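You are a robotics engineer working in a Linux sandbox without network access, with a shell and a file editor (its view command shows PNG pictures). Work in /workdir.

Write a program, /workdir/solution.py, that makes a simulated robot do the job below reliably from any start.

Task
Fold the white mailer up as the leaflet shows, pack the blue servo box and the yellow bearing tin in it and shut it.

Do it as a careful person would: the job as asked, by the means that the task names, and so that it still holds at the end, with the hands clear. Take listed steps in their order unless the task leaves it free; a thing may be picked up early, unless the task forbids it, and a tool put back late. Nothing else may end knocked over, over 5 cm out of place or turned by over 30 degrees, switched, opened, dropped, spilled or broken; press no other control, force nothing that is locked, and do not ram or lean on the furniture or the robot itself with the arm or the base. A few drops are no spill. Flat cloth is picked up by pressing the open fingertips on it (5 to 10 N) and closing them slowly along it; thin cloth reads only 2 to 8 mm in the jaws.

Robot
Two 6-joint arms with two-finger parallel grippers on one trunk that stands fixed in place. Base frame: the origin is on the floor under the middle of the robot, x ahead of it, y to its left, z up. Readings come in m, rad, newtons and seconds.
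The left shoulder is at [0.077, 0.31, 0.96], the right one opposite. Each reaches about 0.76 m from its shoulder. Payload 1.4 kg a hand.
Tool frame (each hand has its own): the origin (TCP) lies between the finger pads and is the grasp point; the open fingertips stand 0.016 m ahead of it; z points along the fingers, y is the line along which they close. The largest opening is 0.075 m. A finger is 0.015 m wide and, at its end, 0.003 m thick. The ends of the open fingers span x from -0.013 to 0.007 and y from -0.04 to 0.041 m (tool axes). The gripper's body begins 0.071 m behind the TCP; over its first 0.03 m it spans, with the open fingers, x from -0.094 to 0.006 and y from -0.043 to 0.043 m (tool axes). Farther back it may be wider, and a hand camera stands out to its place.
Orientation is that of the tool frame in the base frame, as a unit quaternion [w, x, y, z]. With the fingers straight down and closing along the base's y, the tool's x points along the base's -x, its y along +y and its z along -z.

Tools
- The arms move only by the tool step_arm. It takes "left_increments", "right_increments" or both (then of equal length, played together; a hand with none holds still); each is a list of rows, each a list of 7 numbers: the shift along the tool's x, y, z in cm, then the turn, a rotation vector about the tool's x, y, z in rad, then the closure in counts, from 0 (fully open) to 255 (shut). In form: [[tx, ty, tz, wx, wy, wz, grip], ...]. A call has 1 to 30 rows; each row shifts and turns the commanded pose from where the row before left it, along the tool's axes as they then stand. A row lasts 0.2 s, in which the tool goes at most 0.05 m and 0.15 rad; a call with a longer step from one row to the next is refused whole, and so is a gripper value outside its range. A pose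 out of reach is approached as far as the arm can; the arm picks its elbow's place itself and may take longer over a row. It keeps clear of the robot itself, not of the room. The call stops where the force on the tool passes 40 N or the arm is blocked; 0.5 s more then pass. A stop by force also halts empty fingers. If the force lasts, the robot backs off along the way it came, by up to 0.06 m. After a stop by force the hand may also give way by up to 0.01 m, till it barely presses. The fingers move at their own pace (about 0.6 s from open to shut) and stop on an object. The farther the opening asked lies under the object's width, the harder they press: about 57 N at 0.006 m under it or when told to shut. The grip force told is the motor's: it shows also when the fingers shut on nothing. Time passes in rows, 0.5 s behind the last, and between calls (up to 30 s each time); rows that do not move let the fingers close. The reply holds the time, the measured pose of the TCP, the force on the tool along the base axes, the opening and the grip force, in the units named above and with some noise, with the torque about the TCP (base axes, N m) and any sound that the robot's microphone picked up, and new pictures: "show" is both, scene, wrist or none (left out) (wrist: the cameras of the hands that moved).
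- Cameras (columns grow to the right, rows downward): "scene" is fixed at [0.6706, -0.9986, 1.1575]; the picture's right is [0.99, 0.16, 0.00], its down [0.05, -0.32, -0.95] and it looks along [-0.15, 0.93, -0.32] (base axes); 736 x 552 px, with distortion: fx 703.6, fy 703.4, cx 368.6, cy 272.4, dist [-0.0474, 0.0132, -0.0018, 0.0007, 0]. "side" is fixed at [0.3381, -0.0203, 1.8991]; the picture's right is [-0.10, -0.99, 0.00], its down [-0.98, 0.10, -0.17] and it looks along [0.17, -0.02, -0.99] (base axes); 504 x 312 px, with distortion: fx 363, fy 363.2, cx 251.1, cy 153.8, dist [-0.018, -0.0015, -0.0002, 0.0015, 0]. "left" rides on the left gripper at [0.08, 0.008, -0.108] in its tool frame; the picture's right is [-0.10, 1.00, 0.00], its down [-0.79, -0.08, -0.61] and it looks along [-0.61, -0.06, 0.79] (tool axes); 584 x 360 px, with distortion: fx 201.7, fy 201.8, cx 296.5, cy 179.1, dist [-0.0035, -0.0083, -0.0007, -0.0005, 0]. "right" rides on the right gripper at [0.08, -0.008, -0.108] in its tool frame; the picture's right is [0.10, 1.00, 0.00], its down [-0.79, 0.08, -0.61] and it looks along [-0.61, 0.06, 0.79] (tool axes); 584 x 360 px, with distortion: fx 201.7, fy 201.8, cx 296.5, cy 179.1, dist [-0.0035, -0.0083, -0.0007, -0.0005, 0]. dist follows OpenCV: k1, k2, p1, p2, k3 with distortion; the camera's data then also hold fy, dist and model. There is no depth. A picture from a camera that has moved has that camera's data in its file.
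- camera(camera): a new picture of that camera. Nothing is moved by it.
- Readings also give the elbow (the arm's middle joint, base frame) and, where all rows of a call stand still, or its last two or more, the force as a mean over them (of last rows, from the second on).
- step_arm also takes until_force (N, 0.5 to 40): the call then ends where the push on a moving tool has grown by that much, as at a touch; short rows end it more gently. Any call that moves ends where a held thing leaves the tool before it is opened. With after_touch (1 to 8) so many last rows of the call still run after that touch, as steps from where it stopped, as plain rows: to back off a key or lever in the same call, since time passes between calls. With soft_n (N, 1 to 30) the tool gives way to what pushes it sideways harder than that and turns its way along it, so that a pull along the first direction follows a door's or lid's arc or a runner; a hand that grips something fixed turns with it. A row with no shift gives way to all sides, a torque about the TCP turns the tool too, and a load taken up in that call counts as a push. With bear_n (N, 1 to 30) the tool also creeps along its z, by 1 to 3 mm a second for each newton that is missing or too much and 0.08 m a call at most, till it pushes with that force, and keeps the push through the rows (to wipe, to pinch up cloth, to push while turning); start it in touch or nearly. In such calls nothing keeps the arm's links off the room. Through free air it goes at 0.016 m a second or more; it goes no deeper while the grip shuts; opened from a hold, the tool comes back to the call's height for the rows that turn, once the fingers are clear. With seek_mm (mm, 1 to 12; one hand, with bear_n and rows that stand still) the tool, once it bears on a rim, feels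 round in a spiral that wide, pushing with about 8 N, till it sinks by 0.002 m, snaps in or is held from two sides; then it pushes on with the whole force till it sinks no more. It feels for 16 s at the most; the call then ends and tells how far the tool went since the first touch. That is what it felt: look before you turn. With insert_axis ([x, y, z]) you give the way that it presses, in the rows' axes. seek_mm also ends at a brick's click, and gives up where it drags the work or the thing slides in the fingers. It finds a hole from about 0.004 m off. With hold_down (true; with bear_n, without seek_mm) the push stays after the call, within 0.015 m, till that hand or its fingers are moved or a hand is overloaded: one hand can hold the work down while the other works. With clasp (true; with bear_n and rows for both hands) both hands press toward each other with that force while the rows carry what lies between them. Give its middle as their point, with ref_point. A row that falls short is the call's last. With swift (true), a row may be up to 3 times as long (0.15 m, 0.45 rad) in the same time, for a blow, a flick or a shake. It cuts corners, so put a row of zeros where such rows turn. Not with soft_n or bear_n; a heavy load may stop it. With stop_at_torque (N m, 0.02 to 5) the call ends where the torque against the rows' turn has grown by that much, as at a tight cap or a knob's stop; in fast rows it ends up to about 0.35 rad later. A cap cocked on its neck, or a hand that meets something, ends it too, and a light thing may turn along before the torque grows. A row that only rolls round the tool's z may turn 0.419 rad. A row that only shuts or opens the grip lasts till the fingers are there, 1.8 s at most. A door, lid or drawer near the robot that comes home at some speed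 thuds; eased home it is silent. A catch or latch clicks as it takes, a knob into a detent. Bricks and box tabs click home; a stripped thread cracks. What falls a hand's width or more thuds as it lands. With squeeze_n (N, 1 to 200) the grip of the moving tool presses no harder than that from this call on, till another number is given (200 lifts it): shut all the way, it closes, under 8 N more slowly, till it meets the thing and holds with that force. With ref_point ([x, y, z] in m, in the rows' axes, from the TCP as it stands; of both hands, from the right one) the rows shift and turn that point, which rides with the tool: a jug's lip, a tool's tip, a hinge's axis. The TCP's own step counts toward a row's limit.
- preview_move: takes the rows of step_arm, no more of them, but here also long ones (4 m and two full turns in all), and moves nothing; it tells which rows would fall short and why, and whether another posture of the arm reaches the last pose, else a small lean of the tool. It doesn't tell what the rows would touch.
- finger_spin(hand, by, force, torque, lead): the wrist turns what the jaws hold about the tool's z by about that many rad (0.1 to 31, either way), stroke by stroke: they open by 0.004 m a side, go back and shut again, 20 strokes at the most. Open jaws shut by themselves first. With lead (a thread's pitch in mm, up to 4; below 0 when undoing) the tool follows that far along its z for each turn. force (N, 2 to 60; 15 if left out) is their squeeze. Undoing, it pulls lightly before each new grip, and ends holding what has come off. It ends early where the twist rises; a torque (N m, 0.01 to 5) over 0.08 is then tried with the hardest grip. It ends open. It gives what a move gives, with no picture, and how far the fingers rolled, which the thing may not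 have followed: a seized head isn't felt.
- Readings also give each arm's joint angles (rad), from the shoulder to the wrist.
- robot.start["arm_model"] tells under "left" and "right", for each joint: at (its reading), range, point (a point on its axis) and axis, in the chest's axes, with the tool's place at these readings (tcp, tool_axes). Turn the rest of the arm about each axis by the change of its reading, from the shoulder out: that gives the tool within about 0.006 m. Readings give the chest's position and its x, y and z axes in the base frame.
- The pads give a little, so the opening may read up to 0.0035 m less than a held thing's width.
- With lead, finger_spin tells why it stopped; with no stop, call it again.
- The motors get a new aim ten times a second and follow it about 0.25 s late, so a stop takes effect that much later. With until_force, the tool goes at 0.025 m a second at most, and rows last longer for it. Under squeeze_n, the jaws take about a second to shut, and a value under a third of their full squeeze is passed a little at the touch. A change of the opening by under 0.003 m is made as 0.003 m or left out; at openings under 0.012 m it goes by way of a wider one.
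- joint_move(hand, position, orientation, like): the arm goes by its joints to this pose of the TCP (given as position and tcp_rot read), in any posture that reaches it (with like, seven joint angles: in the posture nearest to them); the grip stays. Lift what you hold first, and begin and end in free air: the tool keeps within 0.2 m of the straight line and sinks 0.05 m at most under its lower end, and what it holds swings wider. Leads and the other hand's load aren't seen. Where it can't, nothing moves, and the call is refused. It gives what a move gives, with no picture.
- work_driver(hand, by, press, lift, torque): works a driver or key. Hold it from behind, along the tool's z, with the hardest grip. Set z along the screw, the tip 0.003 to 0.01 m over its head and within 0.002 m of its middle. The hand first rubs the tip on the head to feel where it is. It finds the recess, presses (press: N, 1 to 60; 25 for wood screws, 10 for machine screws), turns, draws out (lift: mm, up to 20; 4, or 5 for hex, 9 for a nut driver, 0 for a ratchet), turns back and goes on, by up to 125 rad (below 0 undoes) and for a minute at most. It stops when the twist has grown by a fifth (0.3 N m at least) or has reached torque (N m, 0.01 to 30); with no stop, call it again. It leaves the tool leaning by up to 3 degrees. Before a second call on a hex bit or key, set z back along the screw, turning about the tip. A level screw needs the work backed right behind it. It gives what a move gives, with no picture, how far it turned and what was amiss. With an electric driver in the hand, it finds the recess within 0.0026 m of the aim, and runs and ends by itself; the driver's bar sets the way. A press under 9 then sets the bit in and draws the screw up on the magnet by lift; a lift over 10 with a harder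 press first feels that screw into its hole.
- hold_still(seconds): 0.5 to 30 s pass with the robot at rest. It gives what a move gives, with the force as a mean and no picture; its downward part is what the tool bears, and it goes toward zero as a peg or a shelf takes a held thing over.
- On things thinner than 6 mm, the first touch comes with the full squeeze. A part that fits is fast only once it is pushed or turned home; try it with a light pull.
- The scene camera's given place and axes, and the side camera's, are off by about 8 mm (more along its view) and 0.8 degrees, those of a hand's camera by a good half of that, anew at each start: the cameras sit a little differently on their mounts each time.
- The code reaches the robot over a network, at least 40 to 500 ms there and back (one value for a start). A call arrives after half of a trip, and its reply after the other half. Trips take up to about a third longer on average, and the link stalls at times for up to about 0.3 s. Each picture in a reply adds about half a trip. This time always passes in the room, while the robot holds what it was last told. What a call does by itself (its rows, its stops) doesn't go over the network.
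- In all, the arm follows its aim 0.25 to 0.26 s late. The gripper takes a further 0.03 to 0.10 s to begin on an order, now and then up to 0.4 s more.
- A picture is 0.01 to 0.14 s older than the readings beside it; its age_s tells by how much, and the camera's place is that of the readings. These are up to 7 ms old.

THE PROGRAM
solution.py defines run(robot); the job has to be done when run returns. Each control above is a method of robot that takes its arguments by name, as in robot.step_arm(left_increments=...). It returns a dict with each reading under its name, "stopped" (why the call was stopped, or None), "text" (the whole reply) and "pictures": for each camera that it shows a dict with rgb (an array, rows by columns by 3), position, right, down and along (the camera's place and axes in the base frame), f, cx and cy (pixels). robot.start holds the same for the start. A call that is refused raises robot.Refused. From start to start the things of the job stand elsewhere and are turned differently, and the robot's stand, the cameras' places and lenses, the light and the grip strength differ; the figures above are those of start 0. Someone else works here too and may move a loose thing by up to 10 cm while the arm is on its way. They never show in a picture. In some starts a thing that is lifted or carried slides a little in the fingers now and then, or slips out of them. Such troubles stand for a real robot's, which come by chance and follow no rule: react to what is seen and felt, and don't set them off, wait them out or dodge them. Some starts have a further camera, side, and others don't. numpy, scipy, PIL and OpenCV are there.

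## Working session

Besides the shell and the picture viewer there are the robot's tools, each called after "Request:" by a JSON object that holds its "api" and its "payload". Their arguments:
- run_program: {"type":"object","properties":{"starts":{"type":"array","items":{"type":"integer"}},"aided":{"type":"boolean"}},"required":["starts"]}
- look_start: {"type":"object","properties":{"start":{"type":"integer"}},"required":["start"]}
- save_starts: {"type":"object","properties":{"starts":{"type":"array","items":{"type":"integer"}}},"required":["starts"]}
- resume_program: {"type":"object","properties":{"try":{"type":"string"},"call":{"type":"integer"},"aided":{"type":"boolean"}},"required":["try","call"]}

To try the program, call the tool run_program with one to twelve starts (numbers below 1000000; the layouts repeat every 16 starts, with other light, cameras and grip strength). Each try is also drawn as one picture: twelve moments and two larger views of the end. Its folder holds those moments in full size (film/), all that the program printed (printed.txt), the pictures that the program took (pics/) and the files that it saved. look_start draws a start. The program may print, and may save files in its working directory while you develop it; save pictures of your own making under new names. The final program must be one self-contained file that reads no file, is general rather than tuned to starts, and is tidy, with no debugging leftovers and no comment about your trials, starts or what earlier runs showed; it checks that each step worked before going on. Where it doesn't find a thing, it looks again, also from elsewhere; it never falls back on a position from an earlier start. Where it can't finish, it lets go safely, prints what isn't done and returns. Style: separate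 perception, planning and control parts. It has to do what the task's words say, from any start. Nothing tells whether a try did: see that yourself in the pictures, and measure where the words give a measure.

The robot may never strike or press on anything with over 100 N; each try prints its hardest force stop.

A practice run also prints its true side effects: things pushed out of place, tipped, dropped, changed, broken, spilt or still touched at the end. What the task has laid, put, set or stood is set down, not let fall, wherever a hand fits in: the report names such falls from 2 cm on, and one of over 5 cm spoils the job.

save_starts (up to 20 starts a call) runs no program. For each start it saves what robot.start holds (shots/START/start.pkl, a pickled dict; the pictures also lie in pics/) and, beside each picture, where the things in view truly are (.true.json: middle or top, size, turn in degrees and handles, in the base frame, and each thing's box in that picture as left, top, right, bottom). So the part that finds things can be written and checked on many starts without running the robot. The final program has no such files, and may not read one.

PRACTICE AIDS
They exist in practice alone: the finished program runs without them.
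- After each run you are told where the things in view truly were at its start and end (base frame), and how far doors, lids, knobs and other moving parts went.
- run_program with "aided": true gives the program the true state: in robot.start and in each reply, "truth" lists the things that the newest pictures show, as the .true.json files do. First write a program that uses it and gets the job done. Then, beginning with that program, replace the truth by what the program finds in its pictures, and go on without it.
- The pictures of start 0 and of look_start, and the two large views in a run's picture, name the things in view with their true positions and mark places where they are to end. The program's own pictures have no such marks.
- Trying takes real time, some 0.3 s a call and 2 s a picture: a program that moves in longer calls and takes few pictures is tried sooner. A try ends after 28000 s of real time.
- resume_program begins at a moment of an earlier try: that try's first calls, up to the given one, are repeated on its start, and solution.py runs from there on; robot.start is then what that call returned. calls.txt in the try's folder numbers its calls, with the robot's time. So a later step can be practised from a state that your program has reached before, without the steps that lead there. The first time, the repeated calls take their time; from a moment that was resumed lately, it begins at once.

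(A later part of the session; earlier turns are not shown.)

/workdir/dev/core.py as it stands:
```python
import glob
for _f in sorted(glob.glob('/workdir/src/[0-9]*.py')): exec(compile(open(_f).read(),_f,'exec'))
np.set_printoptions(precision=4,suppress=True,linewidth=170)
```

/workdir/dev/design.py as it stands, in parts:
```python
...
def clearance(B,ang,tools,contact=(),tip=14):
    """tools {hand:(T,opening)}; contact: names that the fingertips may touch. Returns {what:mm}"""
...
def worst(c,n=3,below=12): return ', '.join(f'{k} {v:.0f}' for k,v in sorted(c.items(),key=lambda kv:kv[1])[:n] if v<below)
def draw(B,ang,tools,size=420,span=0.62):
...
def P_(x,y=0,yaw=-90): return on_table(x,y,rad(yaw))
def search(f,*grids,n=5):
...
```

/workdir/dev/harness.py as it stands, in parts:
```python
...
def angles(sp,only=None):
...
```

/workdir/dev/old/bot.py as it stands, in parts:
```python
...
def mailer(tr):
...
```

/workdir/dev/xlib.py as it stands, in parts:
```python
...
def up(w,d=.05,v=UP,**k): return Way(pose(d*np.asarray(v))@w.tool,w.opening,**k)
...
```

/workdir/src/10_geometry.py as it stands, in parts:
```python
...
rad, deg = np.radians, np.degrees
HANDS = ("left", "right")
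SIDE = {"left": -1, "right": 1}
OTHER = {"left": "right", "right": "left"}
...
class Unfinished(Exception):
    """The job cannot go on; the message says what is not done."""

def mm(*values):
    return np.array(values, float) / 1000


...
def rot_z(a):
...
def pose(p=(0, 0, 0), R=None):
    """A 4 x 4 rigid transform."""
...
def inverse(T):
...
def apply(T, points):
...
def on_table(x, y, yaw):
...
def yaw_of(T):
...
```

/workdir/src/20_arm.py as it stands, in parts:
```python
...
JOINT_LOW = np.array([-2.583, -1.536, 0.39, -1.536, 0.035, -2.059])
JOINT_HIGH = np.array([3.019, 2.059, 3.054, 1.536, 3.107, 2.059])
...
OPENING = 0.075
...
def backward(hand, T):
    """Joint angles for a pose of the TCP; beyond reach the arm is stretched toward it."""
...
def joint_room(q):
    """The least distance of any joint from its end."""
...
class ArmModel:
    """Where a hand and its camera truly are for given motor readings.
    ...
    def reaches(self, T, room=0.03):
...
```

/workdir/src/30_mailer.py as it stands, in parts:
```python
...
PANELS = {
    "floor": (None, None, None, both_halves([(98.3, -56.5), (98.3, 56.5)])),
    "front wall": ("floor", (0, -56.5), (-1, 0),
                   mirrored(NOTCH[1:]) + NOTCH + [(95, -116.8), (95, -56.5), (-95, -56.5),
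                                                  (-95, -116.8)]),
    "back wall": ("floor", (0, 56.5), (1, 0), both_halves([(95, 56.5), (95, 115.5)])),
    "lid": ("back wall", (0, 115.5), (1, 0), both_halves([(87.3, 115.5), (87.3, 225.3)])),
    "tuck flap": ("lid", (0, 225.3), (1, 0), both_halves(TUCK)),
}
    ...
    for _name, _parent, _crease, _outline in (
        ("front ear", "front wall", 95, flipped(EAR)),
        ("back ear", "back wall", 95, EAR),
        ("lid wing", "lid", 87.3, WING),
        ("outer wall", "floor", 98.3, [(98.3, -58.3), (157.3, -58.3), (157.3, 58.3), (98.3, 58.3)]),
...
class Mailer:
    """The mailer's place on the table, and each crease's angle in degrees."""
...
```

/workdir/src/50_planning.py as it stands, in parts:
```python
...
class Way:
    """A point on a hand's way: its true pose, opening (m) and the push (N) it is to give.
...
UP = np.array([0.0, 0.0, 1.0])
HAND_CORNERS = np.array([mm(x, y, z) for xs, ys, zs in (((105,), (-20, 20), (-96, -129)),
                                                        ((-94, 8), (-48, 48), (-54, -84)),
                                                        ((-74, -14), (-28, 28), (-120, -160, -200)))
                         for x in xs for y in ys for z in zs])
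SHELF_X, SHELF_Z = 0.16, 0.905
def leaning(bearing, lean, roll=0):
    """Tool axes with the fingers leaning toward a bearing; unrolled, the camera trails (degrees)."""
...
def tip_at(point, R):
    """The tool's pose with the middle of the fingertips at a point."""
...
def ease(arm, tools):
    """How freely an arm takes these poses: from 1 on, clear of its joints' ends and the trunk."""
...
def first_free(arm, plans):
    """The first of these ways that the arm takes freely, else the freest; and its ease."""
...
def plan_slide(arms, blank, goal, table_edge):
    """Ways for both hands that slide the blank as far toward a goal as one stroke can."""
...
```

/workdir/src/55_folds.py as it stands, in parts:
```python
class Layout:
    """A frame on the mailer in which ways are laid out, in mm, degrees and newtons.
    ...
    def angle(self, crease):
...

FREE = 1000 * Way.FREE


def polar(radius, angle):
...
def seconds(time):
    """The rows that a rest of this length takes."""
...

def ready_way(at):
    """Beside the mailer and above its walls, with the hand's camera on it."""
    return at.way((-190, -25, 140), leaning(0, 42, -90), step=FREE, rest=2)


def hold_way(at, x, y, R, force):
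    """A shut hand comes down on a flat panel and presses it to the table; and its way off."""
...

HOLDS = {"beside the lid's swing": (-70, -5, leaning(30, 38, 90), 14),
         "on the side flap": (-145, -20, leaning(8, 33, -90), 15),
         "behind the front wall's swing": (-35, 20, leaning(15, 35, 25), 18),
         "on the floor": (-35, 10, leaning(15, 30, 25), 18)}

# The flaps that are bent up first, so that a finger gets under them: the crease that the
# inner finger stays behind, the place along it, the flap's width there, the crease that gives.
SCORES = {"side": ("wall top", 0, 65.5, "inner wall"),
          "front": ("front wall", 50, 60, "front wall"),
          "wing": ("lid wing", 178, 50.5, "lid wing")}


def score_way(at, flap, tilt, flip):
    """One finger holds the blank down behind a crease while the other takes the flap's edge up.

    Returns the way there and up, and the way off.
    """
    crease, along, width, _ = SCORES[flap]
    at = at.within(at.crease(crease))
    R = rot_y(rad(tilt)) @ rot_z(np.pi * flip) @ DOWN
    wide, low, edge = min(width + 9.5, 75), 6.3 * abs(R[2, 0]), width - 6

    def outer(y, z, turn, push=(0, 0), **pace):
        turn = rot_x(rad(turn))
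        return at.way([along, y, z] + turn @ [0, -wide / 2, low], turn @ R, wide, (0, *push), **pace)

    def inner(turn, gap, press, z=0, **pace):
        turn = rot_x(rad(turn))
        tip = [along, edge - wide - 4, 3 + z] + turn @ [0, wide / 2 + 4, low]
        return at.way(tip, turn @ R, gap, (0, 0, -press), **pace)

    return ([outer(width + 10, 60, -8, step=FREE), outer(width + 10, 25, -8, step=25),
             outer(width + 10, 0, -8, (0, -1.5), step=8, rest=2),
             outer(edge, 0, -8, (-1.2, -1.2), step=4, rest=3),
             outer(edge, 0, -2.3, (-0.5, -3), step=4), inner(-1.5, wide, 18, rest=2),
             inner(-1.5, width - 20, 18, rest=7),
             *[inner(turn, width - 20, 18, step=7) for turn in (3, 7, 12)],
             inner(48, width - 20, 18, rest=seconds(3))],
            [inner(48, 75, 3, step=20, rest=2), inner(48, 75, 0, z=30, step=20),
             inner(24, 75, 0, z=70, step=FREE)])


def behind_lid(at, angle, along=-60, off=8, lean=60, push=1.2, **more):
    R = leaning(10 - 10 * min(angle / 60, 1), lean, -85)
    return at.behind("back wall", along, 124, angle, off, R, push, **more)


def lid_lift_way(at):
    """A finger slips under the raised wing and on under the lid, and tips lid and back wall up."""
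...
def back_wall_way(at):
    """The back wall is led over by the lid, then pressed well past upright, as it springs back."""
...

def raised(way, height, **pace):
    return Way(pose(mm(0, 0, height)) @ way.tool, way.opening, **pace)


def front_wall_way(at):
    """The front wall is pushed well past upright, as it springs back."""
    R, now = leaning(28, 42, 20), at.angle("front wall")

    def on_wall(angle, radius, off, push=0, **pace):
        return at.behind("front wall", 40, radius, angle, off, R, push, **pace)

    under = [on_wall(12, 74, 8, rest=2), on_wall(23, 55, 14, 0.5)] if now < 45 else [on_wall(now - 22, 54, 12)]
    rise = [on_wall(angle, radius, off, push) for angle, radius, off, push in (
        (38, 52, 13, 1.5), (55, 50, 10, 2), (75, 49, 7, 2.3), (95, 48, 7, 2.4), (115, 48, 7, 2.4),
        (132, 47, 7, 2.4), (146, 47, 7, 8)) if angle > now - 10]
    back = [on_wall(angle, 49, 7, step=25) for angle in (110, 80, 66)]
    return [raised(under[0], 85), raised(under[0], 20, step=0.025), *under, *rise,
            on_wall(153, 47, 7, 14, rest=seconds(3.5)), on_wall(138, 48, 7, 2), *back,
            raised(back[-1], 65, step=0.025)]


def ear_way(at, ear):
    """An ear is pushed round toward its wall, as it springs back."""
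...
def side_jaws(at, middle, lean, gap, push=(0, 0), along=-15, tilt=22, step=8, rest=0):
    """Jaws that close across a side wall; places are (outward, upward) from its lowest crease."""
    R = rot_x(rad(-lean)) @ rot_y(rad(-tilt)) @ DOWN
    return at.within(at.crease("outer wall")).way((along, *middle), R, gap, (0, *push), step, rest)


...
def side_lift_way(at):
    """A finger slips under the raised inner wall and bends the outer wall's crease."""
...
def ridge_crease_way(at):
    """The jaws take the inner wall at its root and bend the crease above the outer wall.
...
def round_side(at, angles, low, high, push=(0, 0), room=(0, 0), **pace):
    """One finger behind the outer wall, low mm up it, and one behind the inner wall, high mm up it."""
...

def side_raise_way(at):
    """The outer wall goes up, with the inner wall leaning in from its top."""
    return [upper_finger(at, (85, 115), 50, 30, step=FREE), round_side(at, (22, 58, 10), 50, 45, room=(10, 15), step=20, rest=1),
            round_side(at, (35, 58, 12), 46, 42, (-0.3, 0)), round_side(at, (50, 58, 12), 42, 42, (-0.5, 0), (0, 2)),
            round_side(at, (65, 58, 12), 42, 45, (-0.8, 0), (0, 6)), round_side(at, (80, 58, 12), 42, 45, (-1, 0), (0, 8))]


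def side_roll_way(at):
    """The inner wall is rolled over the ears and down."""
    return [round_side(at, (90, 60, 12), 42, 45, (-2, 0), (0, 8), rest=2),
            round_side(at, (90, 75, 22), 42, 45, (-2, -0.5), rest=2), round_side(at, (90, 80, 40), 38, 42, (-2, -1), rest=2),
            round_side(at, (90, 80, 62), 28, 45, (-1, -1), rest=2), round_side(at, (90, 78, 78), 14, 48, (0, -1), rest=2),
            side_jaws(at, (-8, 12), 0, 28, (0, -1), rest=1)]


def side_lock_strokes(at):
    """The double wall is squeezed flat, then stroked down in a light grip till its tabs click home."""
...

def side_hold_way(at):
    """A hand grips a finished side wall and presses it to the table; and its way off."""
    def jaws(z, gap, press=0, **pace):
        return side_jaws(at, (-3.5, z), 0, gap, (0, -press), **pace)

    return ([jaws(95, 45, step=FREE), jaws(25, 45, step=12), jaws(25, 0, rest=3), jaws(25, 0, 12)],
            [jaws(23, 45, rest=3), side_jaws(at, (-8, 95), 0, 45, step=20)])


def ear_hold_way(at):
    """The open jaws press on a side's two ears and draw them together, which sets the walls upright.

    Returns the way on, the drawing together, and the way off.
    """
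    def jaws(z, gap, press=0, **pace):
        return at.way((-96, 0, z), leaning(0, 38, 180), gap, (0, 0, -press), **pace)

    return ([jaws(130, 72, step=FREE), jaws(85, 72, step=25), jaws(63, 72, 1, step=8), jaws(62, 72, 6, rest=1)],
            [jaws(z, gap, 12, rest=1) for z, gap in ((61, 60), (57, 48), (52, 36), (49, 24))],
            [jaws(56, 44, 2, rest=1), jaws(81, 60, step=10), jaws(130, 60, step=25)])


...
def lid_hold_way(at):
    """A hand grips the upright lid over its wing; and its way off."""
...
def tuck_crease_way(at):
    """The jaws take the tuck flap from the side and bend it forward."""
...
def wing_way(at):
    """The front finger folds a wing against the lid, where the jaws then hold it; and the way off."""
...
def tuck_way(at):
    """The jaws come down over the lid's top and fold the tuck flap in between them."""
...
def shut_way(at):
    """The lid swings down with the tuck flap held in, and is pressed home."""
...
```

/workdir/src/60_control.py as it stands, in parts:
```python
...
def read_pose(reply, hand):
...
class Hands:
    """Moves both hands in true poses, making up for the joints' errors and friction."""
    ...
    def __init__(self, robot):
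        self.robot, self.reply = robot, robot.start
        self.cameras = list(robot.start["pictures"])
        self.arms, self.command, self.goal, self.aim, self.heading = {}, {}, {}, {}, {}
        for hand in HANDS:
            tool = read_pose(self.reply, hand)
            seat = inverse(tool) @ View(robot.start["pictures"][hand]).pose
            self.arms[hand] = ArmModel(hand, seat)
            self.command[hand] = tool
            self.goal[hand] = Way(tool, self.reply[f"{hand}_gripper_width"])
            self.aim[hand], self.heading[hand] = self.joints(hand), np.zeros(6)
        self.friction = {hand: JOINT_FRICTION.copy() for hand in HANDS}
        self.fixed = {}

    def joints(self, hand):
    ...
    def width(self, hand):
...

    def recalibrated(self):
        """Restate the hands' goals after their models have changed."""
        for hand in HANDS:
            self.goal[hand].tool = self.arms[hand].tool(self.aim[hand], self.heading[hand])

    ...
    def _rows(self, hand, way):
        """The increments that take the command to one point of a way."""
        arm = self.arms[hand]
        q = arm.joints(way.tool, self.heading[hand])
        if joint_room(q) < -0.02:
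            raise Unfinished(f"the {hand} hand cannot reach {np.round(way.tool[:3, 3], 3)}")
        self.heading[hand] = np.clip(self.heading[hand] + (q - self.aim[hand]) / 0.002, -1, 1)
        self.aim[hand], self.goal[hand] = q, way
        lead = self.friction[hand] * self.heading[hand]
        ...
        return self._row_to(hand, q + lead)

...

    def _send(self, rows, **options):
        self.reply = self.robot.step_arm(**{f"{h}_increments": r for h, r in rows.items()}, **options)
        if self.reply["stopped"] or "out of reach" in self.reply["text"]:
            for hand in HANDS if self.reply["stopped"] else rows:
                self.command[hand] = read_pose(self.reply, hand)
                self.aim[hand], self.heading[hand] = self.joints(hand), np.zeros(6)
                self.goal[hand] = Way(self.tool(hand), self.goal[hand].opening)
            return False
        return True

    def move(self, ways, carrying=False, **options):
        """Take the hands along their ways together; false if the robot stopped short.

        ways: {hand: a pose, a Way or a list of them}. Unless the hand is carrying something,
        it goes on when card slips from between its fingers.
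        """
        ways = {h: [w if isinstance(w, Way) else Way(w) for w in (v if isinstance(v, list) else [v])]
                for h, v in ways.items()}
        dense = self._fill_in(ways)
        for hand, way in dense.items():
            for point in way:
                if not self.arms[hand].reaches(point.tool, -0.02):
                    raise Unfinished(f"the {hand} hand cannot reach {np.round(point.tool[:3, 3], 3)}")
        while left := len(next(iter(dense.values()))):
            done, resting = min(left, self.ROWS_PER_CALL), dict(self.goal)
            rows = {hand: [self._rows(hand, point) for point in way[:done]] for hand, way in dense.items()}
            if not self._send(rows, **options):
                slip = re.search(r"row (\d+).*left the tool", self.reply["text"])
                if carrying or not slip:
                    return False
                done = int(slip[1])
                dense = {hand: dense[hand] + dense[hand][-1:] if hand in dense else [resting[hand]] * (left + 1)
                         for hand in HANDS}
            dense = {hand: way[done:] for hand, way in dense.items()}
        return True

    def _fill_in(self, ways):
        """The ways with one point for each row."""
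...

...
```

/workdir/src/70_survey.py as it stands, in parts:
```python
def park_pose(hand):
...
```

```bash
cd /workdir; python3 - <<'E'
p='src/55_folds.py';s=open(p).read()
a=s.index("def side_raise_way");b=s.index("def side_roll_way")
s=s[:a]+'''def side_raise_way(at):
    """The outer wall goes up, with the inner wall leaning in from its top."""
    outer = np.clip(at.angle("outer wall") + 3, 22, 70)
    start = round_side(at, (outer, 58, 10), 50, 45, room=(10, 15), step=20, rest=1)
    return [withdrawn(start, 50), start,
            *[round_side(at, (angle, 58, 12), low, high, (-push, 0), (0, room)) for angle, low, high, push, room in (
                (35, 46, 42, 0.3, 0), (50, 42, 42, 0.5, 2), (65, 42, 45, 0.8, 6), (80, 42, 45, 1, 8)) if angle > outer + 5]]


'''+s[b:]
a=s.index("def raised(");b=s.index("def front_wall_way")
s=s[:a]+s[b:]
s=s.replace('''def ready_way(at):''','''def raised(way, height, **pace):
    return Way(pose(mm(0, 0, height)) @ way.tool, way.opening, **pace)


def withdrawn(way, distance, **pace):
    return Way(way.tool @ pose(mm(0, 0, -distance)), way.opening, **pace)


def ready_way(at):''')
s+='''def grasp_for(thing, lean):
    """The tool's pose in a thing's frame when it holds the thing across its width."""
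    R = leaning(0, lean)
    return tip_at(mm(16 * R[0, 2], 0, 3.5 + 7 * R[0, 2]), R)


def pick_way(grip):
    """Down to a thing with open jaws, and the grip."""
    low = Way(grip, OPENING, step=0.01, rest=1)
    return [raised(low, 105), raised(low, 38, step=0.025)], [low, Way(grip, 0, rest=6)]


def plan_pick(arm, thing, place, leans):
    """The grasp that the arm takes most freely: (the tool's pose, its lean), or None."""
    for lean in leans:
        grips = [place @ pose(R=rot_z(rad(turn))) @ grasp_for(thing, lean) for turn in thing.turns]
        scores = [ease(arm, sum(pick_way(grip), [])) for grip in grips]
        if max(scores) >= 0.6:
            return grips[int(np.argmax(scores))], lean
    return None


def put_way(thing, grip, height):
    """Down from a height till the thing stands; and the way off with the jaws loosened."""
    low, loose = Way(grip, 0, -2 * UP, step=0.006, rest=1), Way(grip, thing.size[1] + 0.009, rest=3)
    down = [raised(low, height, step=0.02), *([raised(low, 18, step=0.015)] if height > 30 else []), low]
    return down, [loose, withdrawn(raised(loose, 3), 75, step=0.015)]


def shift_ways(thing, grip, goal):
    """A held thing is carried just over the table to another place; and the way off."""
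    down, off = put_way(thing, goal, 15)
    return [raised(Way(grip, 0), 15, step=0.01), *down], off


def pack_ways(mailer, hand, thing, grip):
    """A held thing is carried low up to the mailer, over its front corner and in; and the way off."""
    def over(x, y, height=0, opening=0, **pace):
        place = mailer.place @ pose(mm(x, y, 3 + height), rot_z(np.pi / 2))
        return Way(place @ grasp_for(thing, PACKING_LEAN), opening, **pace)

    down, off = put_way(thing, over(thing.slot, -2).tool, 76)
    beside = 190 * SIDE[hand]
    return ([raised(Way(grip, 0), 22, step=0.012), over(beside, -53, 20), over(beside, -53, 82, step=0.025),
             over(thing.slot, -53, 80), *down],
            [*off, over(thing.slot, -70, 92, off[0].opening)])


PACKING_LEAN = 30


'''
s=s.replace("def grasp_for(thing, lean):","def grasp_for(lean):").replace("grasp_for(thing, lean)","grasp_for(lean)").replace("grasp_for(thing, PACKING_LEAN)","grasp_for(PACKING_LEAN)")
open(p,'w').write(s)

p='src/30_mailer.py';s=open(p).read()
s+='''class Thing:
    """A thing to pack: its size, the turns (degrees) that leave it alike, and its x (mm) in the mailer."""

    def __init__(self, name, size, turns, slot):
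        self.name, self.size, self.turns, self.slot = name, size, turns, slot


THINGS = (Thing("blue servo box", mm(75, 46, 20), (0, 180), -33),
          Thing("yellow bearing tin", mm(49, 49, 16), range(0, 360, 15), 32))


'''
open(p,'w').write(s)

p='src/10_geometry.py';s=open(p).read()
s=s.replace('''def mm(*values):''','''class Hindered(Exception):
    """A move was stopped or cannot be made; the step may be tried anew."""


def mm(*values):''')
open(p,'w').write(s)

p='src/60_control.py';s=open(p).read()
s=s.replace('''        if joint_room(q) < -0.02:
            raise Unfinished(f"the {hand} hand cannot reach {np.round(way.tool[:3, 3], 3)}")
''','')
s=s.replace('''        self.fixed = {}
''','''        self.fixed, self.clicks = {}, 0
''')
s=s.replace('''    def recalibrated(self):''','''    def grips(self, hand, width, slack):
        """Whether the jaws press on something about this wide."""
        return abs(self.width(hand) - width) < slack and self.reply[f"{hand}_gripper_force"] > 3

    def recalibrated(self):''')
a=s.index("    def _send(");b=s.index("    def _fill_in")
s=s[:a]+'''    def _send(self, rows, **options):
        self.reply = self.robot.step_arm(**{f"{h}_increments": r for h, r in rows.items()}, **options)
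        self.clicks += sum(heard.count("click") for heard in re.findall(r"heard:.*", self.reply["text"]))
        if self.reply["stopped"] or "out of reach" in self.reply["text"]:
            for hand in HANDS if self.reply["stopped"] else rows:
                self.command[hand] = read_pose(self.reply, hand)
                self.aim[hand], self.heading[hand] = self.joints(hand), np.zeros(6)
                self.goal[hand] = Way(self.tool(hand), self.goal[hand].opening)
            return False
        return True

    def move(self, ways, squeeze=None, carrying=False):
        """Take the hands along their ways together: {hand: a pose, a Way or a list of them}.

        Unless a hand is carrying something, it goes on when card slips from between its fingers.
        """
        ways = {h: [w if isinstance(w, Way) else Way(w) for w in (v if isinstance(v, list) else [v])]
                for h, v in ways.items()}
        dense = self._fill_in(ways) if ways else {}
        for hand, way in dense.items():
            if not all(self.arms[hand].reaches(point.tool, -0.04) for point in way):
                raise Hindered(f"the {hand} hand cannot reach its way")
        options = {"squeeze_n": squeeze} if squeeze else {}
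        while left := len(next(iter(dense.values()), ())):
            done, resting = min(left, self.ROWS_PER_CALL), dict(self.goal)
            rows = {hand: [self._rows(hand, point) for point in way[:done]] for hand, way in dense.items()}
            if not self._send(rows, **options):
                slip = re.search(r"row (\\d+).*left the tool", self.reply["text"])
                if carrying or not slip:
                    raise Hindered(self.reply["stopped"] or "a pose was out of reach")
                done = int(slip[1])
                dense = {hand: dense[hand] + dense[hand][-1:] if hand in dense else [resting[hand]] * (left + 1)
                         for hand in HANDS}
            dense, options = {hand: way[done:] for hand, way in dense.items()}, {}

'''+s[b:]+"\n"
open(p,'w').write(s)
E
cat > src/80_job.py <<'E'
class Job:
    """The steps of the job, each checked by sight, touch or sound and tried again if it failed."""

    def __init__(self, robot):
        self.hands = Hands(robot)
        self.ways_off, self.locked = {}, set()
        self.mailer = self.table = None

    def at(self, hand):
        return Layout(self.mailer, hand)

    def move(self, hand, way, squeeze=None, carrying=False):
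        self.hands.move({hand: way}, squeeze, carrying)

    def hold(self, hand, kind, ways, squeeze=None):
        """Put a hand on the mailer, unless it holds it in this way already."""
        if self.ways_off.get(hand, (None,))[0] != kind:
            self.release(hand)
            self.ways_off[hand] = (kind, ways[-1])
            self.move(hand, ways[0], squeeze)

    def press(self, hand, kind):
        self.hold(hand, kind, hold_way(self.at(hand), *HOLDS[kind]))

    def release(self, *hands):
        self.hands.move({hand: self.ways_off.pop(hand)[1] for hand in hands if hand in self.ways_off})

    def back_off(self):
        """Loosen the jaws and draw both hands back from whatever they touch."""
        for hand in sorted(HANDS, key=lambda hand: hand in self.ways_off):
            here = Way(self.hands.tool(hand), min(self.hands.width(hand) + 0.02, OPENING), rest=2)
            ways = [[here, withdrawn(here, far, step=0.015), raised(withdrawn(here, far), 30)] for far in (70, 40, 15)]
            if hand in self.ways_off:
                ways.insert(0, self.ways_off.pop(hand)[1])
            for way in ways:
                try:
                    self.move(hand, way)
                    break
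                except Hindered:
                    continue

    def look(self):
        """Bring the mailer's place and angles up to date, seen from the free hands and the room."""
        free = [hand for hand in HANDS if hand not in self.ways_off]
        self.hands.move({hand: ready_way(self.at(hand)) for hand in free})
        views = [self.hands.look(camera) for camera in free + list(self.hands.fixed)]
        self.mailer = self.sense(views)

    def achieve(self, goal, done, act, tries=3):
        for _ in range(tries):
            if done():
                return
            try:
                act()
            except Hindered as reason:
                print(f"While {goal}: {reason}.")
                self.back_off()
            self.look()
        if not done():
            raise Unfinished(goal)

    def bend(self, crease, least, act):
        self.achieve(f"folding the {crease}", lambda: self.mailer.angles[crease] >= least, act)

    # ---- making room

    def shift(self, thing):
        """Take a thing out of the hands' way, to where it can be picked up for packing."""
        place = self.find(thing)
        hand = "left" if place[1, 3] > 0 else "right"
        goal = parking(self.hands.arms[hand], thing, place, self.mailer, self.table)
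        if goal is None:
            return
        grip, lean = self.pick(hand, thing, place, (PACKING_LEAN, 15, 0, 45))
        carry, off = shift_ways(thing, grip, goal @ grasp_for(lean))
        self.move(hand, carry, carrying=True)
        self.move(hand, off + [Way(park_pose(hand), OPENING)])

    def pick(self, hand, thing, place, leans):
        plan = plan_pick(self.hands.arms[hand], thing, place, leans)
        if plan is None:
            raise Hindered(f"the {thing.name} is out of reach")
        above, down = pick_way(plan[0])
        self.move(hand, above)
        place = self.find(thing, hand)
        plan = plan_pick(self.hands.arms[hand], thing, place, leans)
        above, down = pick_way(plan[0])
        self.move(hand, above[1:] + down, squeeze=20)
        if not self.hands.grips(hand, thing.size[1] - 0.001, 0.005):
            raise Hindered(f"the {thing.name} is not in the jaws")
        return plan

    def place_mailer(self, goal, slack):
        """Slide the mailer to where the hands can work on it."""
        def near():
            off = inverse(goal) @ self.mailer.place
            return (np.abs([*(1000 * off[:2, 3]), deg(yaw_of(off))]) < slack).all()

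        def slide():
            self.release(*HANDS)
            if self.mailer.angles["back wall"] < 45:
                self.hands.move(plan_slide(self.hands.arms, self.mailer.place, goal, self.table)[0], squeeze=30)
            else:
                self.hold("left", "lid", lid_hold_way(self.at("left")), 200)
                on, off = lid_hold_way(Layout(Mailer(goal), "left"))
                self.move("left", [Way(on[-1].tool, 0, step=0.01, rest=2)])
                self.ways_off["left"] = ("lid", off)
                self.release("left")
            self.mailer = Mailer(goal, self.mailer.angles)

        self.achieve("sliding the mailer into reach", near, slide, tries=7)

    # ---- folding

    def score(self, flap, hands):
        """Bend flaps of the flat blank up a little."""
        def creases():
            name = SCORES[flap][3]
            return {hand: name if name in PANELS else f"{hand} {name}" for hand in hands}

        def flat():
            return [hand for hand, crease in creases().items() if self.mailer.angles[crease] < 12]

        def act():
            self.place_mailer(self.flat_goal, (30, 18, 8))
            plans = {hand: plan_score(self.hands.arms[hand], self.at(hand), flap) for hand in flat()}
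            self.hands.move({hand: up + off for hand, (up, off) in plans.items()}, squeeze=6)

        self.achieve(f"bending up the {flap} flap", lambda: not flat(), act, tries=5)

    def raise_walls(self):
        def lift_lid():
            self.press("right", "beside the lid's swing")
            self.move("left", lid_lift_way(self.at("left")))

        def back_wall():
            self.press("right", "on the side flap")
            self.move("left", back_wall_way(self.at("left")))
            self.release("right")

        def front_wall():
            self.press("right", "behind the front wall's swing")
            self.move("left", front_wall_way(self.at("left")))

        self.bend("back wall", 45, lift_lid)
        self.bend("back wall", 76, back_wall)
        self.place_mailer(WORK_PLACE, (25, 15, 6))
        self.bend("front wall", 72, front_wall)

    def fold_ears(self, hand, least=76):
        def act():
            self.steady(OTHER[hand], "behind the front wall's swing")
            at = self.at(hand)
            self.move(hand, [way for ear in open_ears() for way in ear_way(at, ear)])

        def open_ears():
            return [ear for ear in ("front ear", "back ear") if self.at(hand).angle(ear) < least]

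        self.achieve(f"folding the {hand} ears", lambda: not open_ears(), act)

    def steady(self, hand, kind="on the floor"):
        """Hold the mailer down with one hand while the other works."""
        self.release(OTHER[hand])
        if hand in self.locked:
            self.hold(hand, "side wall", side_hold_way(self.at(hand)), 200)
        else:
            self.press(hand, kind)

    def fold_side(self, hand):
        other = OTHER[hand]

        def lift():
            self.steady(other)
            self.move(hand, side_lift_way(self.at(hand)), 12)

        def crease():
            self.steady(other)
            grip, bending, off = ridge_crease_way(self.at(hand))
            self.move(hand, grip, 30)
            self.move(hand, bending + off, 50)

        def roll():
            self.steady(other)
            at, self.hands.clicks = self.at(hand), 0
            self.move(hand, side_raise_way(at), 10)
            if other not in self.locked:
                ways = ear_hold_way(self.at(other))
                self.hold(other, "ears", ways, 10)
                self.move(other, ways[1])
            self.move(hand, side_roll_way(at))
            for way, squeeze in side_lock_strokes(at) * 3:
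                self.move(hand, way, squeeze)
                if self.hands.clicks >= 2:
                    self.locked.add(hand)
                    break
            self.move(hand, side_hold_way(at)[1])
            self.release(other)

        if self.mailer.angles[f"{hand} wall top"] < 42:
            self.bend(f"{hand} outer wall", 22, lift)
        self.bend(f"{hand} wall top", 42, crease)
        self.achieve(f"locking the {hand} side wall", lambda: hand in self.locked, roll)

    def pack(self, thing):
        place = self.find(thing)
        hand = "left" if place[1, 3] > self.mailer.place[1, 3] else "right"
        grip, _ = self.pick(hand, thing, place, (PACKING_LEAN,))
        carry, off = pack_ways(self.mailer, hand, thing, grip)
        self.move(hand, carry, carrying=True)
        self.move(hand, off)

    def shut(self):
        def crease_tuck():
            self.hold("left", "lid", lid_hold_way(self.at("left")), 200)
            self.move("right", tuck_crease_way(self.at("right")), 200)

        def wings():
            self.hold("left", "lid", lid_hold_way(self.at("left")), 200)
            self.hold("right", "wing", wing_way(self.at("right")), 12)
            self.hold("left", "wing", wing_way(self.at("left")), 12)
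            self.release("right")

        def close():
            self.hold("left", "wing", wing_way(self.at("left")), 12)
            self.move("right", tuck_way(self.at("right")), 10)
            self.release("left")
            self.move("right", shut_way(self.at("right")))

        self.bend("tuck flap", 25, crease_tuck)
        self.achieve("folding the lid's wings", lambda: min(self.at(h).angle("lid wing") for h in HANDS) >= 92, wings)
        self.achieve("shutting the lid", lambda: self.mailer.angles["lid"] >= 85, close, tries=1)

    def steps(self):
        def prepare():
            for thing in THINGS:
                self.shift(thing)
            self.look()
            self.place_mailer(self.flat_goal, (20, 10, 4))

        def score():
            self.score("side", HANDS)
            self.score("front", ["left"])
            self.score("wing", ["left"])

        def pack():
            for thing in THINGS:
                self.pack(thing)
                self.look()

        def second_side():
            self.fold_ears("left", 80)
            self.fold_side("left")

        return [("prepare", prepare), ("score", score), ("walls", self.raise_walls),
                ("ears", lambda: [self.fold_ears(hand) for hand in HANDS]),
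                ("right", lambda: self.fold_side("right")), ("left", second_side), ("pack", pack), ("shut", self.shut)]


E
python3 - <<'E'
p='/workdir/src/55_folds.py';s=open(p).read()
s=s.replace('''def behind_lid(''','''def plan_score(arm, at, flap):
    """The way to bend a flap up with the hand as upright as its reach allows."""
    plans = [score_way(at, flap, tilt, flip) for tilt in sorted(range(-45, 46, 5), key=abs) for flip in (0, 1)]
    way, _ = first_free(arm, (up + off for up, off in plans))
    return way


def behind_lid(''',1)
s=s.replace('''    """One finger holds the blank down behind a crease while the other takes the flap's edge up.

    Returns the way there and up, and the way off.
    """''','''    """One finger holds the blank down behind a crease while the other takes the flap's edge up."""''')
s=s.replace('''    return ([outer(width + 10, 60, -8, step=FREE), outer(width + 10, 25, -8, step=25),
             outer(width + 10, 0, -8, (0, -1.5), step=8, rest=2),
             outer(edge, 0, -8, (-1.2, -1.2), step=4, rest=3),
             outer(edge, 0, -2.3, (-0.5, -3), step=4), inner(-1.5, wide, 18, rest=2),
             inner(-1.5, width - 20, 18, rest=7),
             *[inner(turn, width - 20, 18, step=7) for turn in (3, 7, 12)],
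             inner(48, width - 20, 18, rest=seconds(3))],
            [inner(48, 75, 3, step=20, rest=2), inner(48, 75, 0, z=30, step=20),
             inner(24, 75, 0, z=70, step=FREE)])''','''    return [outer(width + 10, 60, -8, step=FREE), outer(width + 10, 25, -8, step=25),
            outer(width + 10, 0, -8, (0, -1.5), step=8, rest=2), outer(edge, 0, -8, (-1.2, -1.2), step=4, rest=3),
            outer(edge, 0, -2.3, (-0.5, -3), step=4), inner(-1.5, wide, 18, rest=2), inner(-1.5, width - 20, 18, rest=7),
            *[inner(turn, width - 20, 18, step=7) for turn in (3, 7, 12)], inner(48, width - 20, 18, rest=seconds(3)),
            inner(48, 75, 3, step=20, rest=2), inner(48, 75, 0, z=30, step=20), inner(24, 75, 0, z=70, step=FREE)]''')
s=s.replace('''    plans = [score_way(at, flap, tilt, flip) for tilt in sorted(range(-45, 46, 5), key=abs) for flip in (0, 1)]
    way, _ = first_free(arm, (up + off for up, off in plans))
    return way
''','''    tilts = sorted(range(-45, 46, 5), key=abs)
    return first_free(arm, (score_way(at, flap, tilt, flip) for tilt in tilts for flip in (0, 1)))[0]
''')
s=s.replace("FREE = 1000 * Way.FREE\n","FREE = 1000 * Way.FREE\nWORK_PLACE = on_table(0.405, 0, rad(-90))\n")
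open(p,'w').write(s)
p='/workdir/src/80_job.py';s=open(p).read()
s=s.replace('''            plans = {hand: plan_score(self.hands.arms[hand], self.at(hand), flap) for hand in flat()}
            self.hands.move({hand: up + off for hand, (up, off) in plans.items()}, squeeze=6)
''','''            self.hands.move({hand: plan_score(self.hands.arms[hand], self.at(hand), flap) for hand in flat()}, 6)
''')
open(p,'w').write(s)
E
cat > dev/dry.py <<'E'
"""dry run: the job's moves against the clearance model"""
from design import *
import sys,inspect
from scipy.spatial.transform import Rotation
seat=pose(mm(80,0,-108))
def note(*a): pass
class Dry(Hands):
    def __init__(s):
        s.arms={h:ArmModel(h,seat) for h in HANDS};s.goal={h:Way(park_pose(h),.075) for h in HANDS};s.fixed={};s.clicks=0;s.log=[]
    def tool(s,h): return s.goal[h].tool
    def look(s,c): return None
    def grips(s,*a): return True
    def move(s,ways,squeeze=None,carrying=False):
        if not ways: return
        ways={h:[w if isinstance(w,Way) else Way(w) for w in(v if isinstance(v,list) else [v])] for h,v in ways.items()}
        fr=[f.function for f in inspect.stack(0)[1:5] if f.function not in('move','<lambda>','achieve','bend')]
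        job=s.job;before=dict(job.mailer.angles);name='/'.join(fr[:2])
        for k in range(max(map(len,ways.values()))):
            leg={h:v[k:k+1] for h,v in ways.items() if k<len(v)};d=s._fill_in(leg)
            for i in range(len(next(iter(d.values())))):
                for h in d: s.goal[h]=d[h][i]
                s.log.append((name,k,{h:(s.goal[h].tool,s.goal[h].opening) for h in HANDS},{h:leg[h][0].step for h in leg},job.phase))
        s.clicks+=1
        if fr[0] in EFFECT or fr[0]=='act' or name in EFFECT: job.effect(name,fr[0],list(ways))
EFFECT={'lift_lid':{'back wall':60},'back_wall':{'back wall':85},'front_wall':{'front wall':81},'crease_tuck':{'tuck flap':36},'lift':{'outer wall':36,'inner wall':24},'crease':{'outer wall':19,'wall top':55,'inner wall':13},
 'roll':{'outer wall':90,'wall top':85,'inner wall':95,'front wall':88,'back wall':89,'front ear':90,'back ear':90},'hold/wings':{'lid wing':103},'close':{'lid':90}}
class DJ(Job):
    def __init__(s,B):
        s.hands=Dry();s.hands.job=s;s.ways_off={};s.locked=set();s.mailer=Mailer(B);s.flat_goal=B;s.A={};s.states=[{}];s.phase=0
    def place_mailer(s,*a): pass
    def find(s,t,h=None): return on_table(.42,.42*(1 if 'blue' in t.name else -1),0)
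    def effect(s,name,f,hs):
        for h in hs:
            e=EFFECT.get(name,EFFECT.get(f))
            if name=='act/score': e={'inner wall':21} if 'left inner wall' not in s.mailer.angles or s.mailer.angles['left inner wall']<1 else {'front wall':23} if s.mailer.angles['front wall']<1 else {'lid wing':24}
            if name=='act/fold_ears': e={'front ear':84,'back ear':80,'front wall':73,'back wall':73} if not s.locked else {'front ear':90,'back ear':88}
            if f=='roll' and h=='left' and not s.locked: continue
            s.A.update({k if k in PANELS else f'{h} {k}':v for k,v in e.items()})
    def sense(s,v):
        s.states.append(dict(s.A));s.phase+=1;return Mailer(s.mailer.place,s.A)
def dry(B):
    j=DJ(B)
    for n,f in j.steps()[1:]: f()
    return j
def groups(j):
    import itertools
    return [(k,list(g)) for k,g in itertools.groupby(j.hands.log,key=lambda e:(e[0],tuple(e[3]),e[4]))]
if __name__=='__main__':
  if sys.argv[1]=='clear':
    B=P_(*eval(sys.argv[2]));j=dry(B);print('rows',len(j.hands.log))
    for (name,hs,ph),g in groups(j):
        out={}
        for _,k,tools,steps,_ in g[::1]:
            c=[clearance(B,j.states[min(p,len(j.states)-1)],tools) for p in((ph,ph+1) if max(steps.values())>=.02 else(ph,))]
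            for w in c[0]:
                if w!='hands' and w[0] not in [h[0] for h in steps]: continue
                if w.split(':')[-1] in PANELS:
                    if max(steps.values())<.02: continue
                    v=max(x.get(w,99) for x in c)
                else: v=c[0][w]
                if v<out.get(w,(9,))[0]: out[w]=(round(v),k)
        print(name,[h[0] for h in hs],len(g),dict(sorted(out.items(),key=lambda kv:kv[1])[:5]))
  else:
    for P in eval(sys.argv[2]):
        j=dry(P_(*P));out={}
        for (name,hs,ph),g in groups(j):
            for _,k,tools,steps,_ in g:
                for h in steps:
                    q=backward(h,tools[h][0]);m=np.minimum(q-JOINT_LOW,JOINT_HIGH-q);c=apply(tools[h][0],HAND_CORNERS);b=np.maximum(c[:,0]-SHELF_X,c[:,2]-SHELF_Z).min()*1000
                    for key,v,t in((f'q{m.argmin()+1}',deg(m.min()),2),('body',b,15)):
                        key=f'{name.split("/")[0] if name[:3] not in("act","hol","rel") else name}{ph} {h[0]} {key}'
                        if v<out.get(key,(t,))[0]: out[key]=(round(v),k)
        print(P,out)
E
cd dev; time python3 dry.py clear "(.405,0,-90)"
```

```text
rows 2066
act/score ['l', 'r'] 86 {'hands': (-12, 10), 'l:left outer wall': (0, 11), 'r:right outer wall': (0, 11)}
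look/score ['l', 'r'] 12 {}
act/score ['l'] 89 {'l:floor': (-1, 11), 'l:table': (7, 11)}
look/score ['l', 'r'] 13 {}
act/score ['l'] 83 {'l:lid': (-1, 11), 'l:table': (3, 11)}
look/score ['l', 'r'] 14 {}
hold/press ['r'] 34 {}
lift_lid ['l'] 103 {}
look/raise_walls ['l'] 11 {}
release/hold ['r'] 9 {}
hold/press ['r'] 34 {}
back_wall ['l'] 130 {}
release/back_wall ['r'] 9 {}
look/raise_walls ['l', 'r'] 8 {}
hold/press ['r'] 26 {}
front_wall ['l'] 65 {'hands': (5, 11)}
look/raise_walls ['l'] 16 {}
act/fold_ears ['l'] 112 {}
look/fold_ears ['l'] 5 {}
release/steady ['r'] 9 {}
hold/press ['l'] 26 {'hands': (-12, 0)}
act/fold_ears ['r'] 106 {}
look/fold_ears ['r'] 5 {}
release/hold ['l'] 9 {}
hold/press ['l'] 12 {}
lift ['r'] 41 {}
look/fold_side ['r'] 6 {}
crease ['r'] 63 {}
look/fold_side ['r'] 11 {}
roll/fold_side ['r'] 22 {'r:right inner wall': (7, 1)}
release/hold ['l'] 9 {}
hold/roll ['l'] 35 {}
roll/fold_side ['l'] 8 {}
roll/fold_side ['r'] 58 {}
release/roll ['l'] 8 {}
look/fold_side ['l', 'r'] 15 {}
hold/steady ['r'] 20 {}
lift ['l'] 41 {}
look/fold_side ['l'] 6 {}
crease ['l'] 63 {}
look/fold_side ['l'] 11 {}
roll/fold_side ['l'] 80 {'hands': (-8, 3), 'l:left inner wall': (7, 1)}
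release/roll ['r'] 9 {'hands': (3, 1)}
look/fold_side ['l', 'r'] 10 {}
pick/pack ['l'] 24 {}
pack/pack ['l'] 43 {'l:floor': (4, 0)}
look/pack ['l', 'r'] 11 {}
pick/pack ['r'] 33 {}
pack/pack ['r'] 47 {'r:floor': (4, 0)}
look/pack ['l', 'r'] 11 {}
hold/crease_tuck ['l'] 27 {}
crease_tuck ['r'] 64 {}
look/shut ['r'] 19 {}
hold/wings ['r'] 47 {}
release/hold ['l'] 10 {}
hold/wings ['l'] 35 {}
release/wings ['r'] 10 {}
look/shut ['r'] 15 {}
close/shut ['r'] 43 {}
release/close ['l'] 10 {}
close/shut ['r'] 59 {}
look/shut ['l', 'r'] 16 {}
real	1m22.529s
user	1m22.397s
sys	0m0.092s
```

```bash
cd /workdir; python3 - <<'E'
p='/workdir/src/80_job.py';s=open(p).read()
s=s.replace('''        if self.ways_off.get(hand, (None,))[0] != kind:
            self.release(hand)
            self.ways_off[hand] = (kind, ways[-1])
            self.move(hand, ways[0], squeeze)
''','''        held, off = self.ways_off.get(hand, (None, []))
        if held != kind:
            self.ways_off[hand] = (kind, ways[-1])
            self.move(hand, off + ways[0], squeeze)
''')
s=s.replace('''        self.hands.move({hand: self.ways_off.pop(hand)[1] for hand in hands if hand in self.ways_off})
''','''        self.hands.move({hand: self.ways_off.pop(hand)[1] + [ready_way(self.at(hand))]
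                         for hand in hands if hand in self.ways_off})
''')
a=s.index("    def score(self, flap, hands)");b=s.index("    def raise_walls")
s=s[:a]+'''    def score(self, hand, flap):
        """Bend a flap of the flat blank up a little."""
        def act():
            self.place_mailer(self.flat_goal, (30, 18, 8))
            self.move(hand, plan_score(self.hands.arms[hand], self.at(hand), flap), 6)

        self.achieve(f"bending up the {flap}", lambda: self.at(hand).angle(flap) >= 12, act, tries=5)

'''+s[b:]
s=s.replace('''            self.score("side", HANDS)
            self.score("front", ["left"])
            self.score("wing", ["left"])
''','''            self.score("right", "inner wall")
            for flap in SCORES:
                self.score("left", flap)
''')
s=s.replace('''            self.move(hand, side_hold_way(at)[1])
''','''            self.move(hand, side_leave_way(at))
''')
open(p,'w').write(s)
p='/workdir/src/55_folds.py';s=open(p).read()
a=s.index("# The flaps that are bent up first");b=s.index("def score_way")
s=s[:a]+'''# The flaps that are bent up first, so that a finger gets under them: the crease that the
# inner finger stays behind, the place along it, and how far the flap reaches out from it.
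SCORES = {"inner wall": ("wall top", 0, 65.5), "front wall": ("front wall", 50, 60), "lid wing": ("lid wing", 178, 50.5)}


'''+s[b:]
s=s.replace("crease, along, width, _ = SCORES[flap]","crease, along, width = SCORES[flap]")
a=s.index("def side_hold_way");b=s.index("def ear_hold_way")
s=s[:a]+'''def side_leave_way(at, **slant):
    return [side_jaws(at, (-3.5, 23), 0, 45, rest=3, **slant), side_jaws(at, (-8, 95), 0, 45, step=20, **slant)]


def side_hold_way(at):
    """A hand grips a finished side wall and presses it to the table; and its way off."""
    def jaws(z, gap, press=0, **pace):
        return side_jaws(at, (-3.5, z), 0, gap, (0, -press), tilt=HT, **pace)

    return ([jaws(95, 45, step=FREE), jaws(25, 45, step=12), jaws(25, 0, rest=3), jaws(25, 0, 12)],
            side_leave_way(at, tilt=HT))
HT=22

'''+s[b:]
open(p,'w').write(s)
p='/workdir/dev/dry.py';s=open(p).read()
s=s.replace("{'inner wall':21} if 'left inner wall' not in s.mailer.angles or s.mailer.angles['left inner wall']<1","{'inner wall':21} if s.mailer.angles['left inner wall']<1")
open(p,'w').write(s)
E
cat > /tmp/t.py <<'E'
import sys;sys.path.insert(0,'/workdir/dev')
from design import *
import core
M=Mailer(P_(.405));L=Layout(M,'left');R=Layout(M,'right')
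A={'front wall':88,'back wall':89}
for ht in(10,22,30,38,45):
    core.HT=ht;H=side_hold_way(R)[0][-1]
    print(ht,[round(clearance(M.place,A,{'left':(w.tool,w.opening),'right':(H.tool,.009)})['hands']) for w in side_roll_way(L)+side_leave_way(L)],[round(deg(np.arccos(-w.tool[2,2]))) for w in side_roll_way(L)],worst(clearance(M.place,A,{'right':(H.tool,.009)}),3,40))
E
python3 /tmp/t.py; cd dev; time python3 dry.py reach "[(.405,0,-90),(.385,0,-90),(.425,0,-90),(.405,.03,-90),(.405,-.03,-90),(.405,0,-82),(.405,0,-98),(.32,0,-90)]"
```

```text
(0.405, 0, -90) {}
(0.385, 0, -90) {'front_wall6 l body': (7, 2), 'pack15 l body': (10, 2), 'pack16 r body': (10, 2)}
(0.425, 0, -90) {'lift_lid4 l q3': (-9, 1), 'look4 l q3': (1, 0), 'back_wall5 l q3': (-9, 0)}
(0.405, 0.03, -90) {'lift_lid4 l q3': (-9, 1), 'look4 l q3': (1, 0), 'back_wall5 l q3': (-9, 0), 'hold/wings18 r q6': (0, 7), 'release/wings18 r q6': (0, 0)}
(0.405, -0.03, -90) {'hold/press4 r q6': (1, 3), 'hold/press5 r q6': (1, 2), 'hold/wings18 l q6': (0, 10), 'close19 r q4': (-1, 1), 'release/close19 l q6': (0, 0)}
(0.405, 0, -82) {'hold/press4 r q6': (-5, 3), 'hold/press5 r q6': (-5, 2), 'front_wall6 l body': (7, 2), 'pack15 l body': (9, 1), 'hold/crease_tuck17 l q6': (-2, 2), 'crease_tuck17 r q4': (-8, 0), 'hold/wings18 l q6': (-6, 11), 'close19 r q4': (-23, 1), 'release/close19 l q6': (-7, 0)}
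(0.405, 0, -98) {'lift_lid4 l q3': (-9, 0), 'look4 l q4': (2, 0), 'back_wall5 l q3': (-9, 0), 'back_wall5 l q4': (-9, 20), 'look5 l q4': (-3, 0), 'pack16 r body': (9, 1), 'hold/wings18 r q6': (-6, 8), 'release/wings18 r q6': (-7, 0)}
(0.32, 0, -90) {'act/score2 l body': (4, 1), 'hold/press4 r body': (13, 2), 'hold/press5 r body': (13, 0), 'front_wall6 l body': (-48, 1), 'look6 l body': (9, 0), 'act/fold_ears7 l body': (-8, 0), 'act/fold_ears8 r body': (-12, 0), 'lift9 r body': (-7, 8), 'look9 r body': (4, 0), 'crease10 r body': (-4, 1), 'roll11 r body': (-25, 0), 'look11 r body': (10, 0), 'hold/steady12 r body': (-7, 1), 'lift12 l body': (-7, 8), 'look12 l body': (4, 0), 'crease13 l body': (-4, 1), 'roll14 l body': (-25, 0), 'release/roll14 r body': (-7, 0), 'look14 l body': (10, 0), 'pack15 l body': (-48, 1), 'look15 l body': (-8, 0), 'pack16 r body': (-48, 1), 'look16 r body': (-8, 0), 'crease_tuck17 r q4': (-1, 6), 'release/wings18 r q6': (2, 0), 'release/close19 l q6': (2, 0), 'close19 r body': (6, 6)}Traceback (most recent call last):
  File "/tmp/t.py", line 8, in <module>
    print(ht,[round(clearance(M.place,A,{'left':(w.tool,w.opening),'right':(H.tool,.009)})['hands']) for w in side_roll_way(L)+side_leave_way(L)],[round(deg(np.arccos(-w.tool[2,2]))) for w in side_roll_way(L)],worst(clearance(M.place,A,{'right':(H.tool,.009)}),3,40))
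              ~~~~~^^^^^^^^^^^^^^^^^^^^^^^^^^^^^^^^^^^^^^^^^^^^^^^^^^^^^^^^^^^^^^^^^^^^^^^^^^^^^^^^^
OverflowError: cannot convert float infinity to integer

real	0m5.245s
user	0m5.388s
sys	0m0.052s
```

```bash
cd /workdir; sed -i 's/\[round(clearance(M.place,A,{.left.:(w.tool,w.opening),.right.:(H.tool,.009)})\[.hands.\])/[round(min(99,clearance(M.place,A,{"left":(w.tool,w.opening),"right":(H.tool,.009)})["hands"]))/' /tmp/t.py; python3 /tmp/t.py; cat >> /tmp/t.py <<'E'
core.HT=22;H=side_hold_way(R)[0][-1];w=side_roll_way(L)[3]
cv2.imwrite('/tmp/a.png',draw(M.place,A,{'left':(w.tool,w.opening),'right':(H.tool,.009)},size=500,span=.7)[...,::-1])
E
python3 /tmp/t.py >/dev/null
```

```text
10 [99, 99, 31, 13, 45, 31, 34, 99] [47, 27, 22, 22, 23, 22] r:floor 21, r:right outer wall 21, r:table 39
22 [99, 99, 11, -8, 28, 13, 14, 35] [47, 27, 22, 22, 23, 22] r:floor 20, r:right outer wall 20, r:table 36
30 [99, 99, 22, 0, 35, 19, 24, 43] [47, 27, 22, 22, 23, 22] r:floor 19, r:right outer wall 19, r:table 35
38 [99, 99, 36, 16, 99, 34, 39, 99] [47, 27, 22, 22, 23, 22] r:floor 18, r:right outer wall 18, r:table 33
45 [99, 99, 99, 30, 99, 99, 99, 99] [47, 27, 22, 22, 23, 22] r:floor 17, r:right outer wall 17, r:table 30
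```

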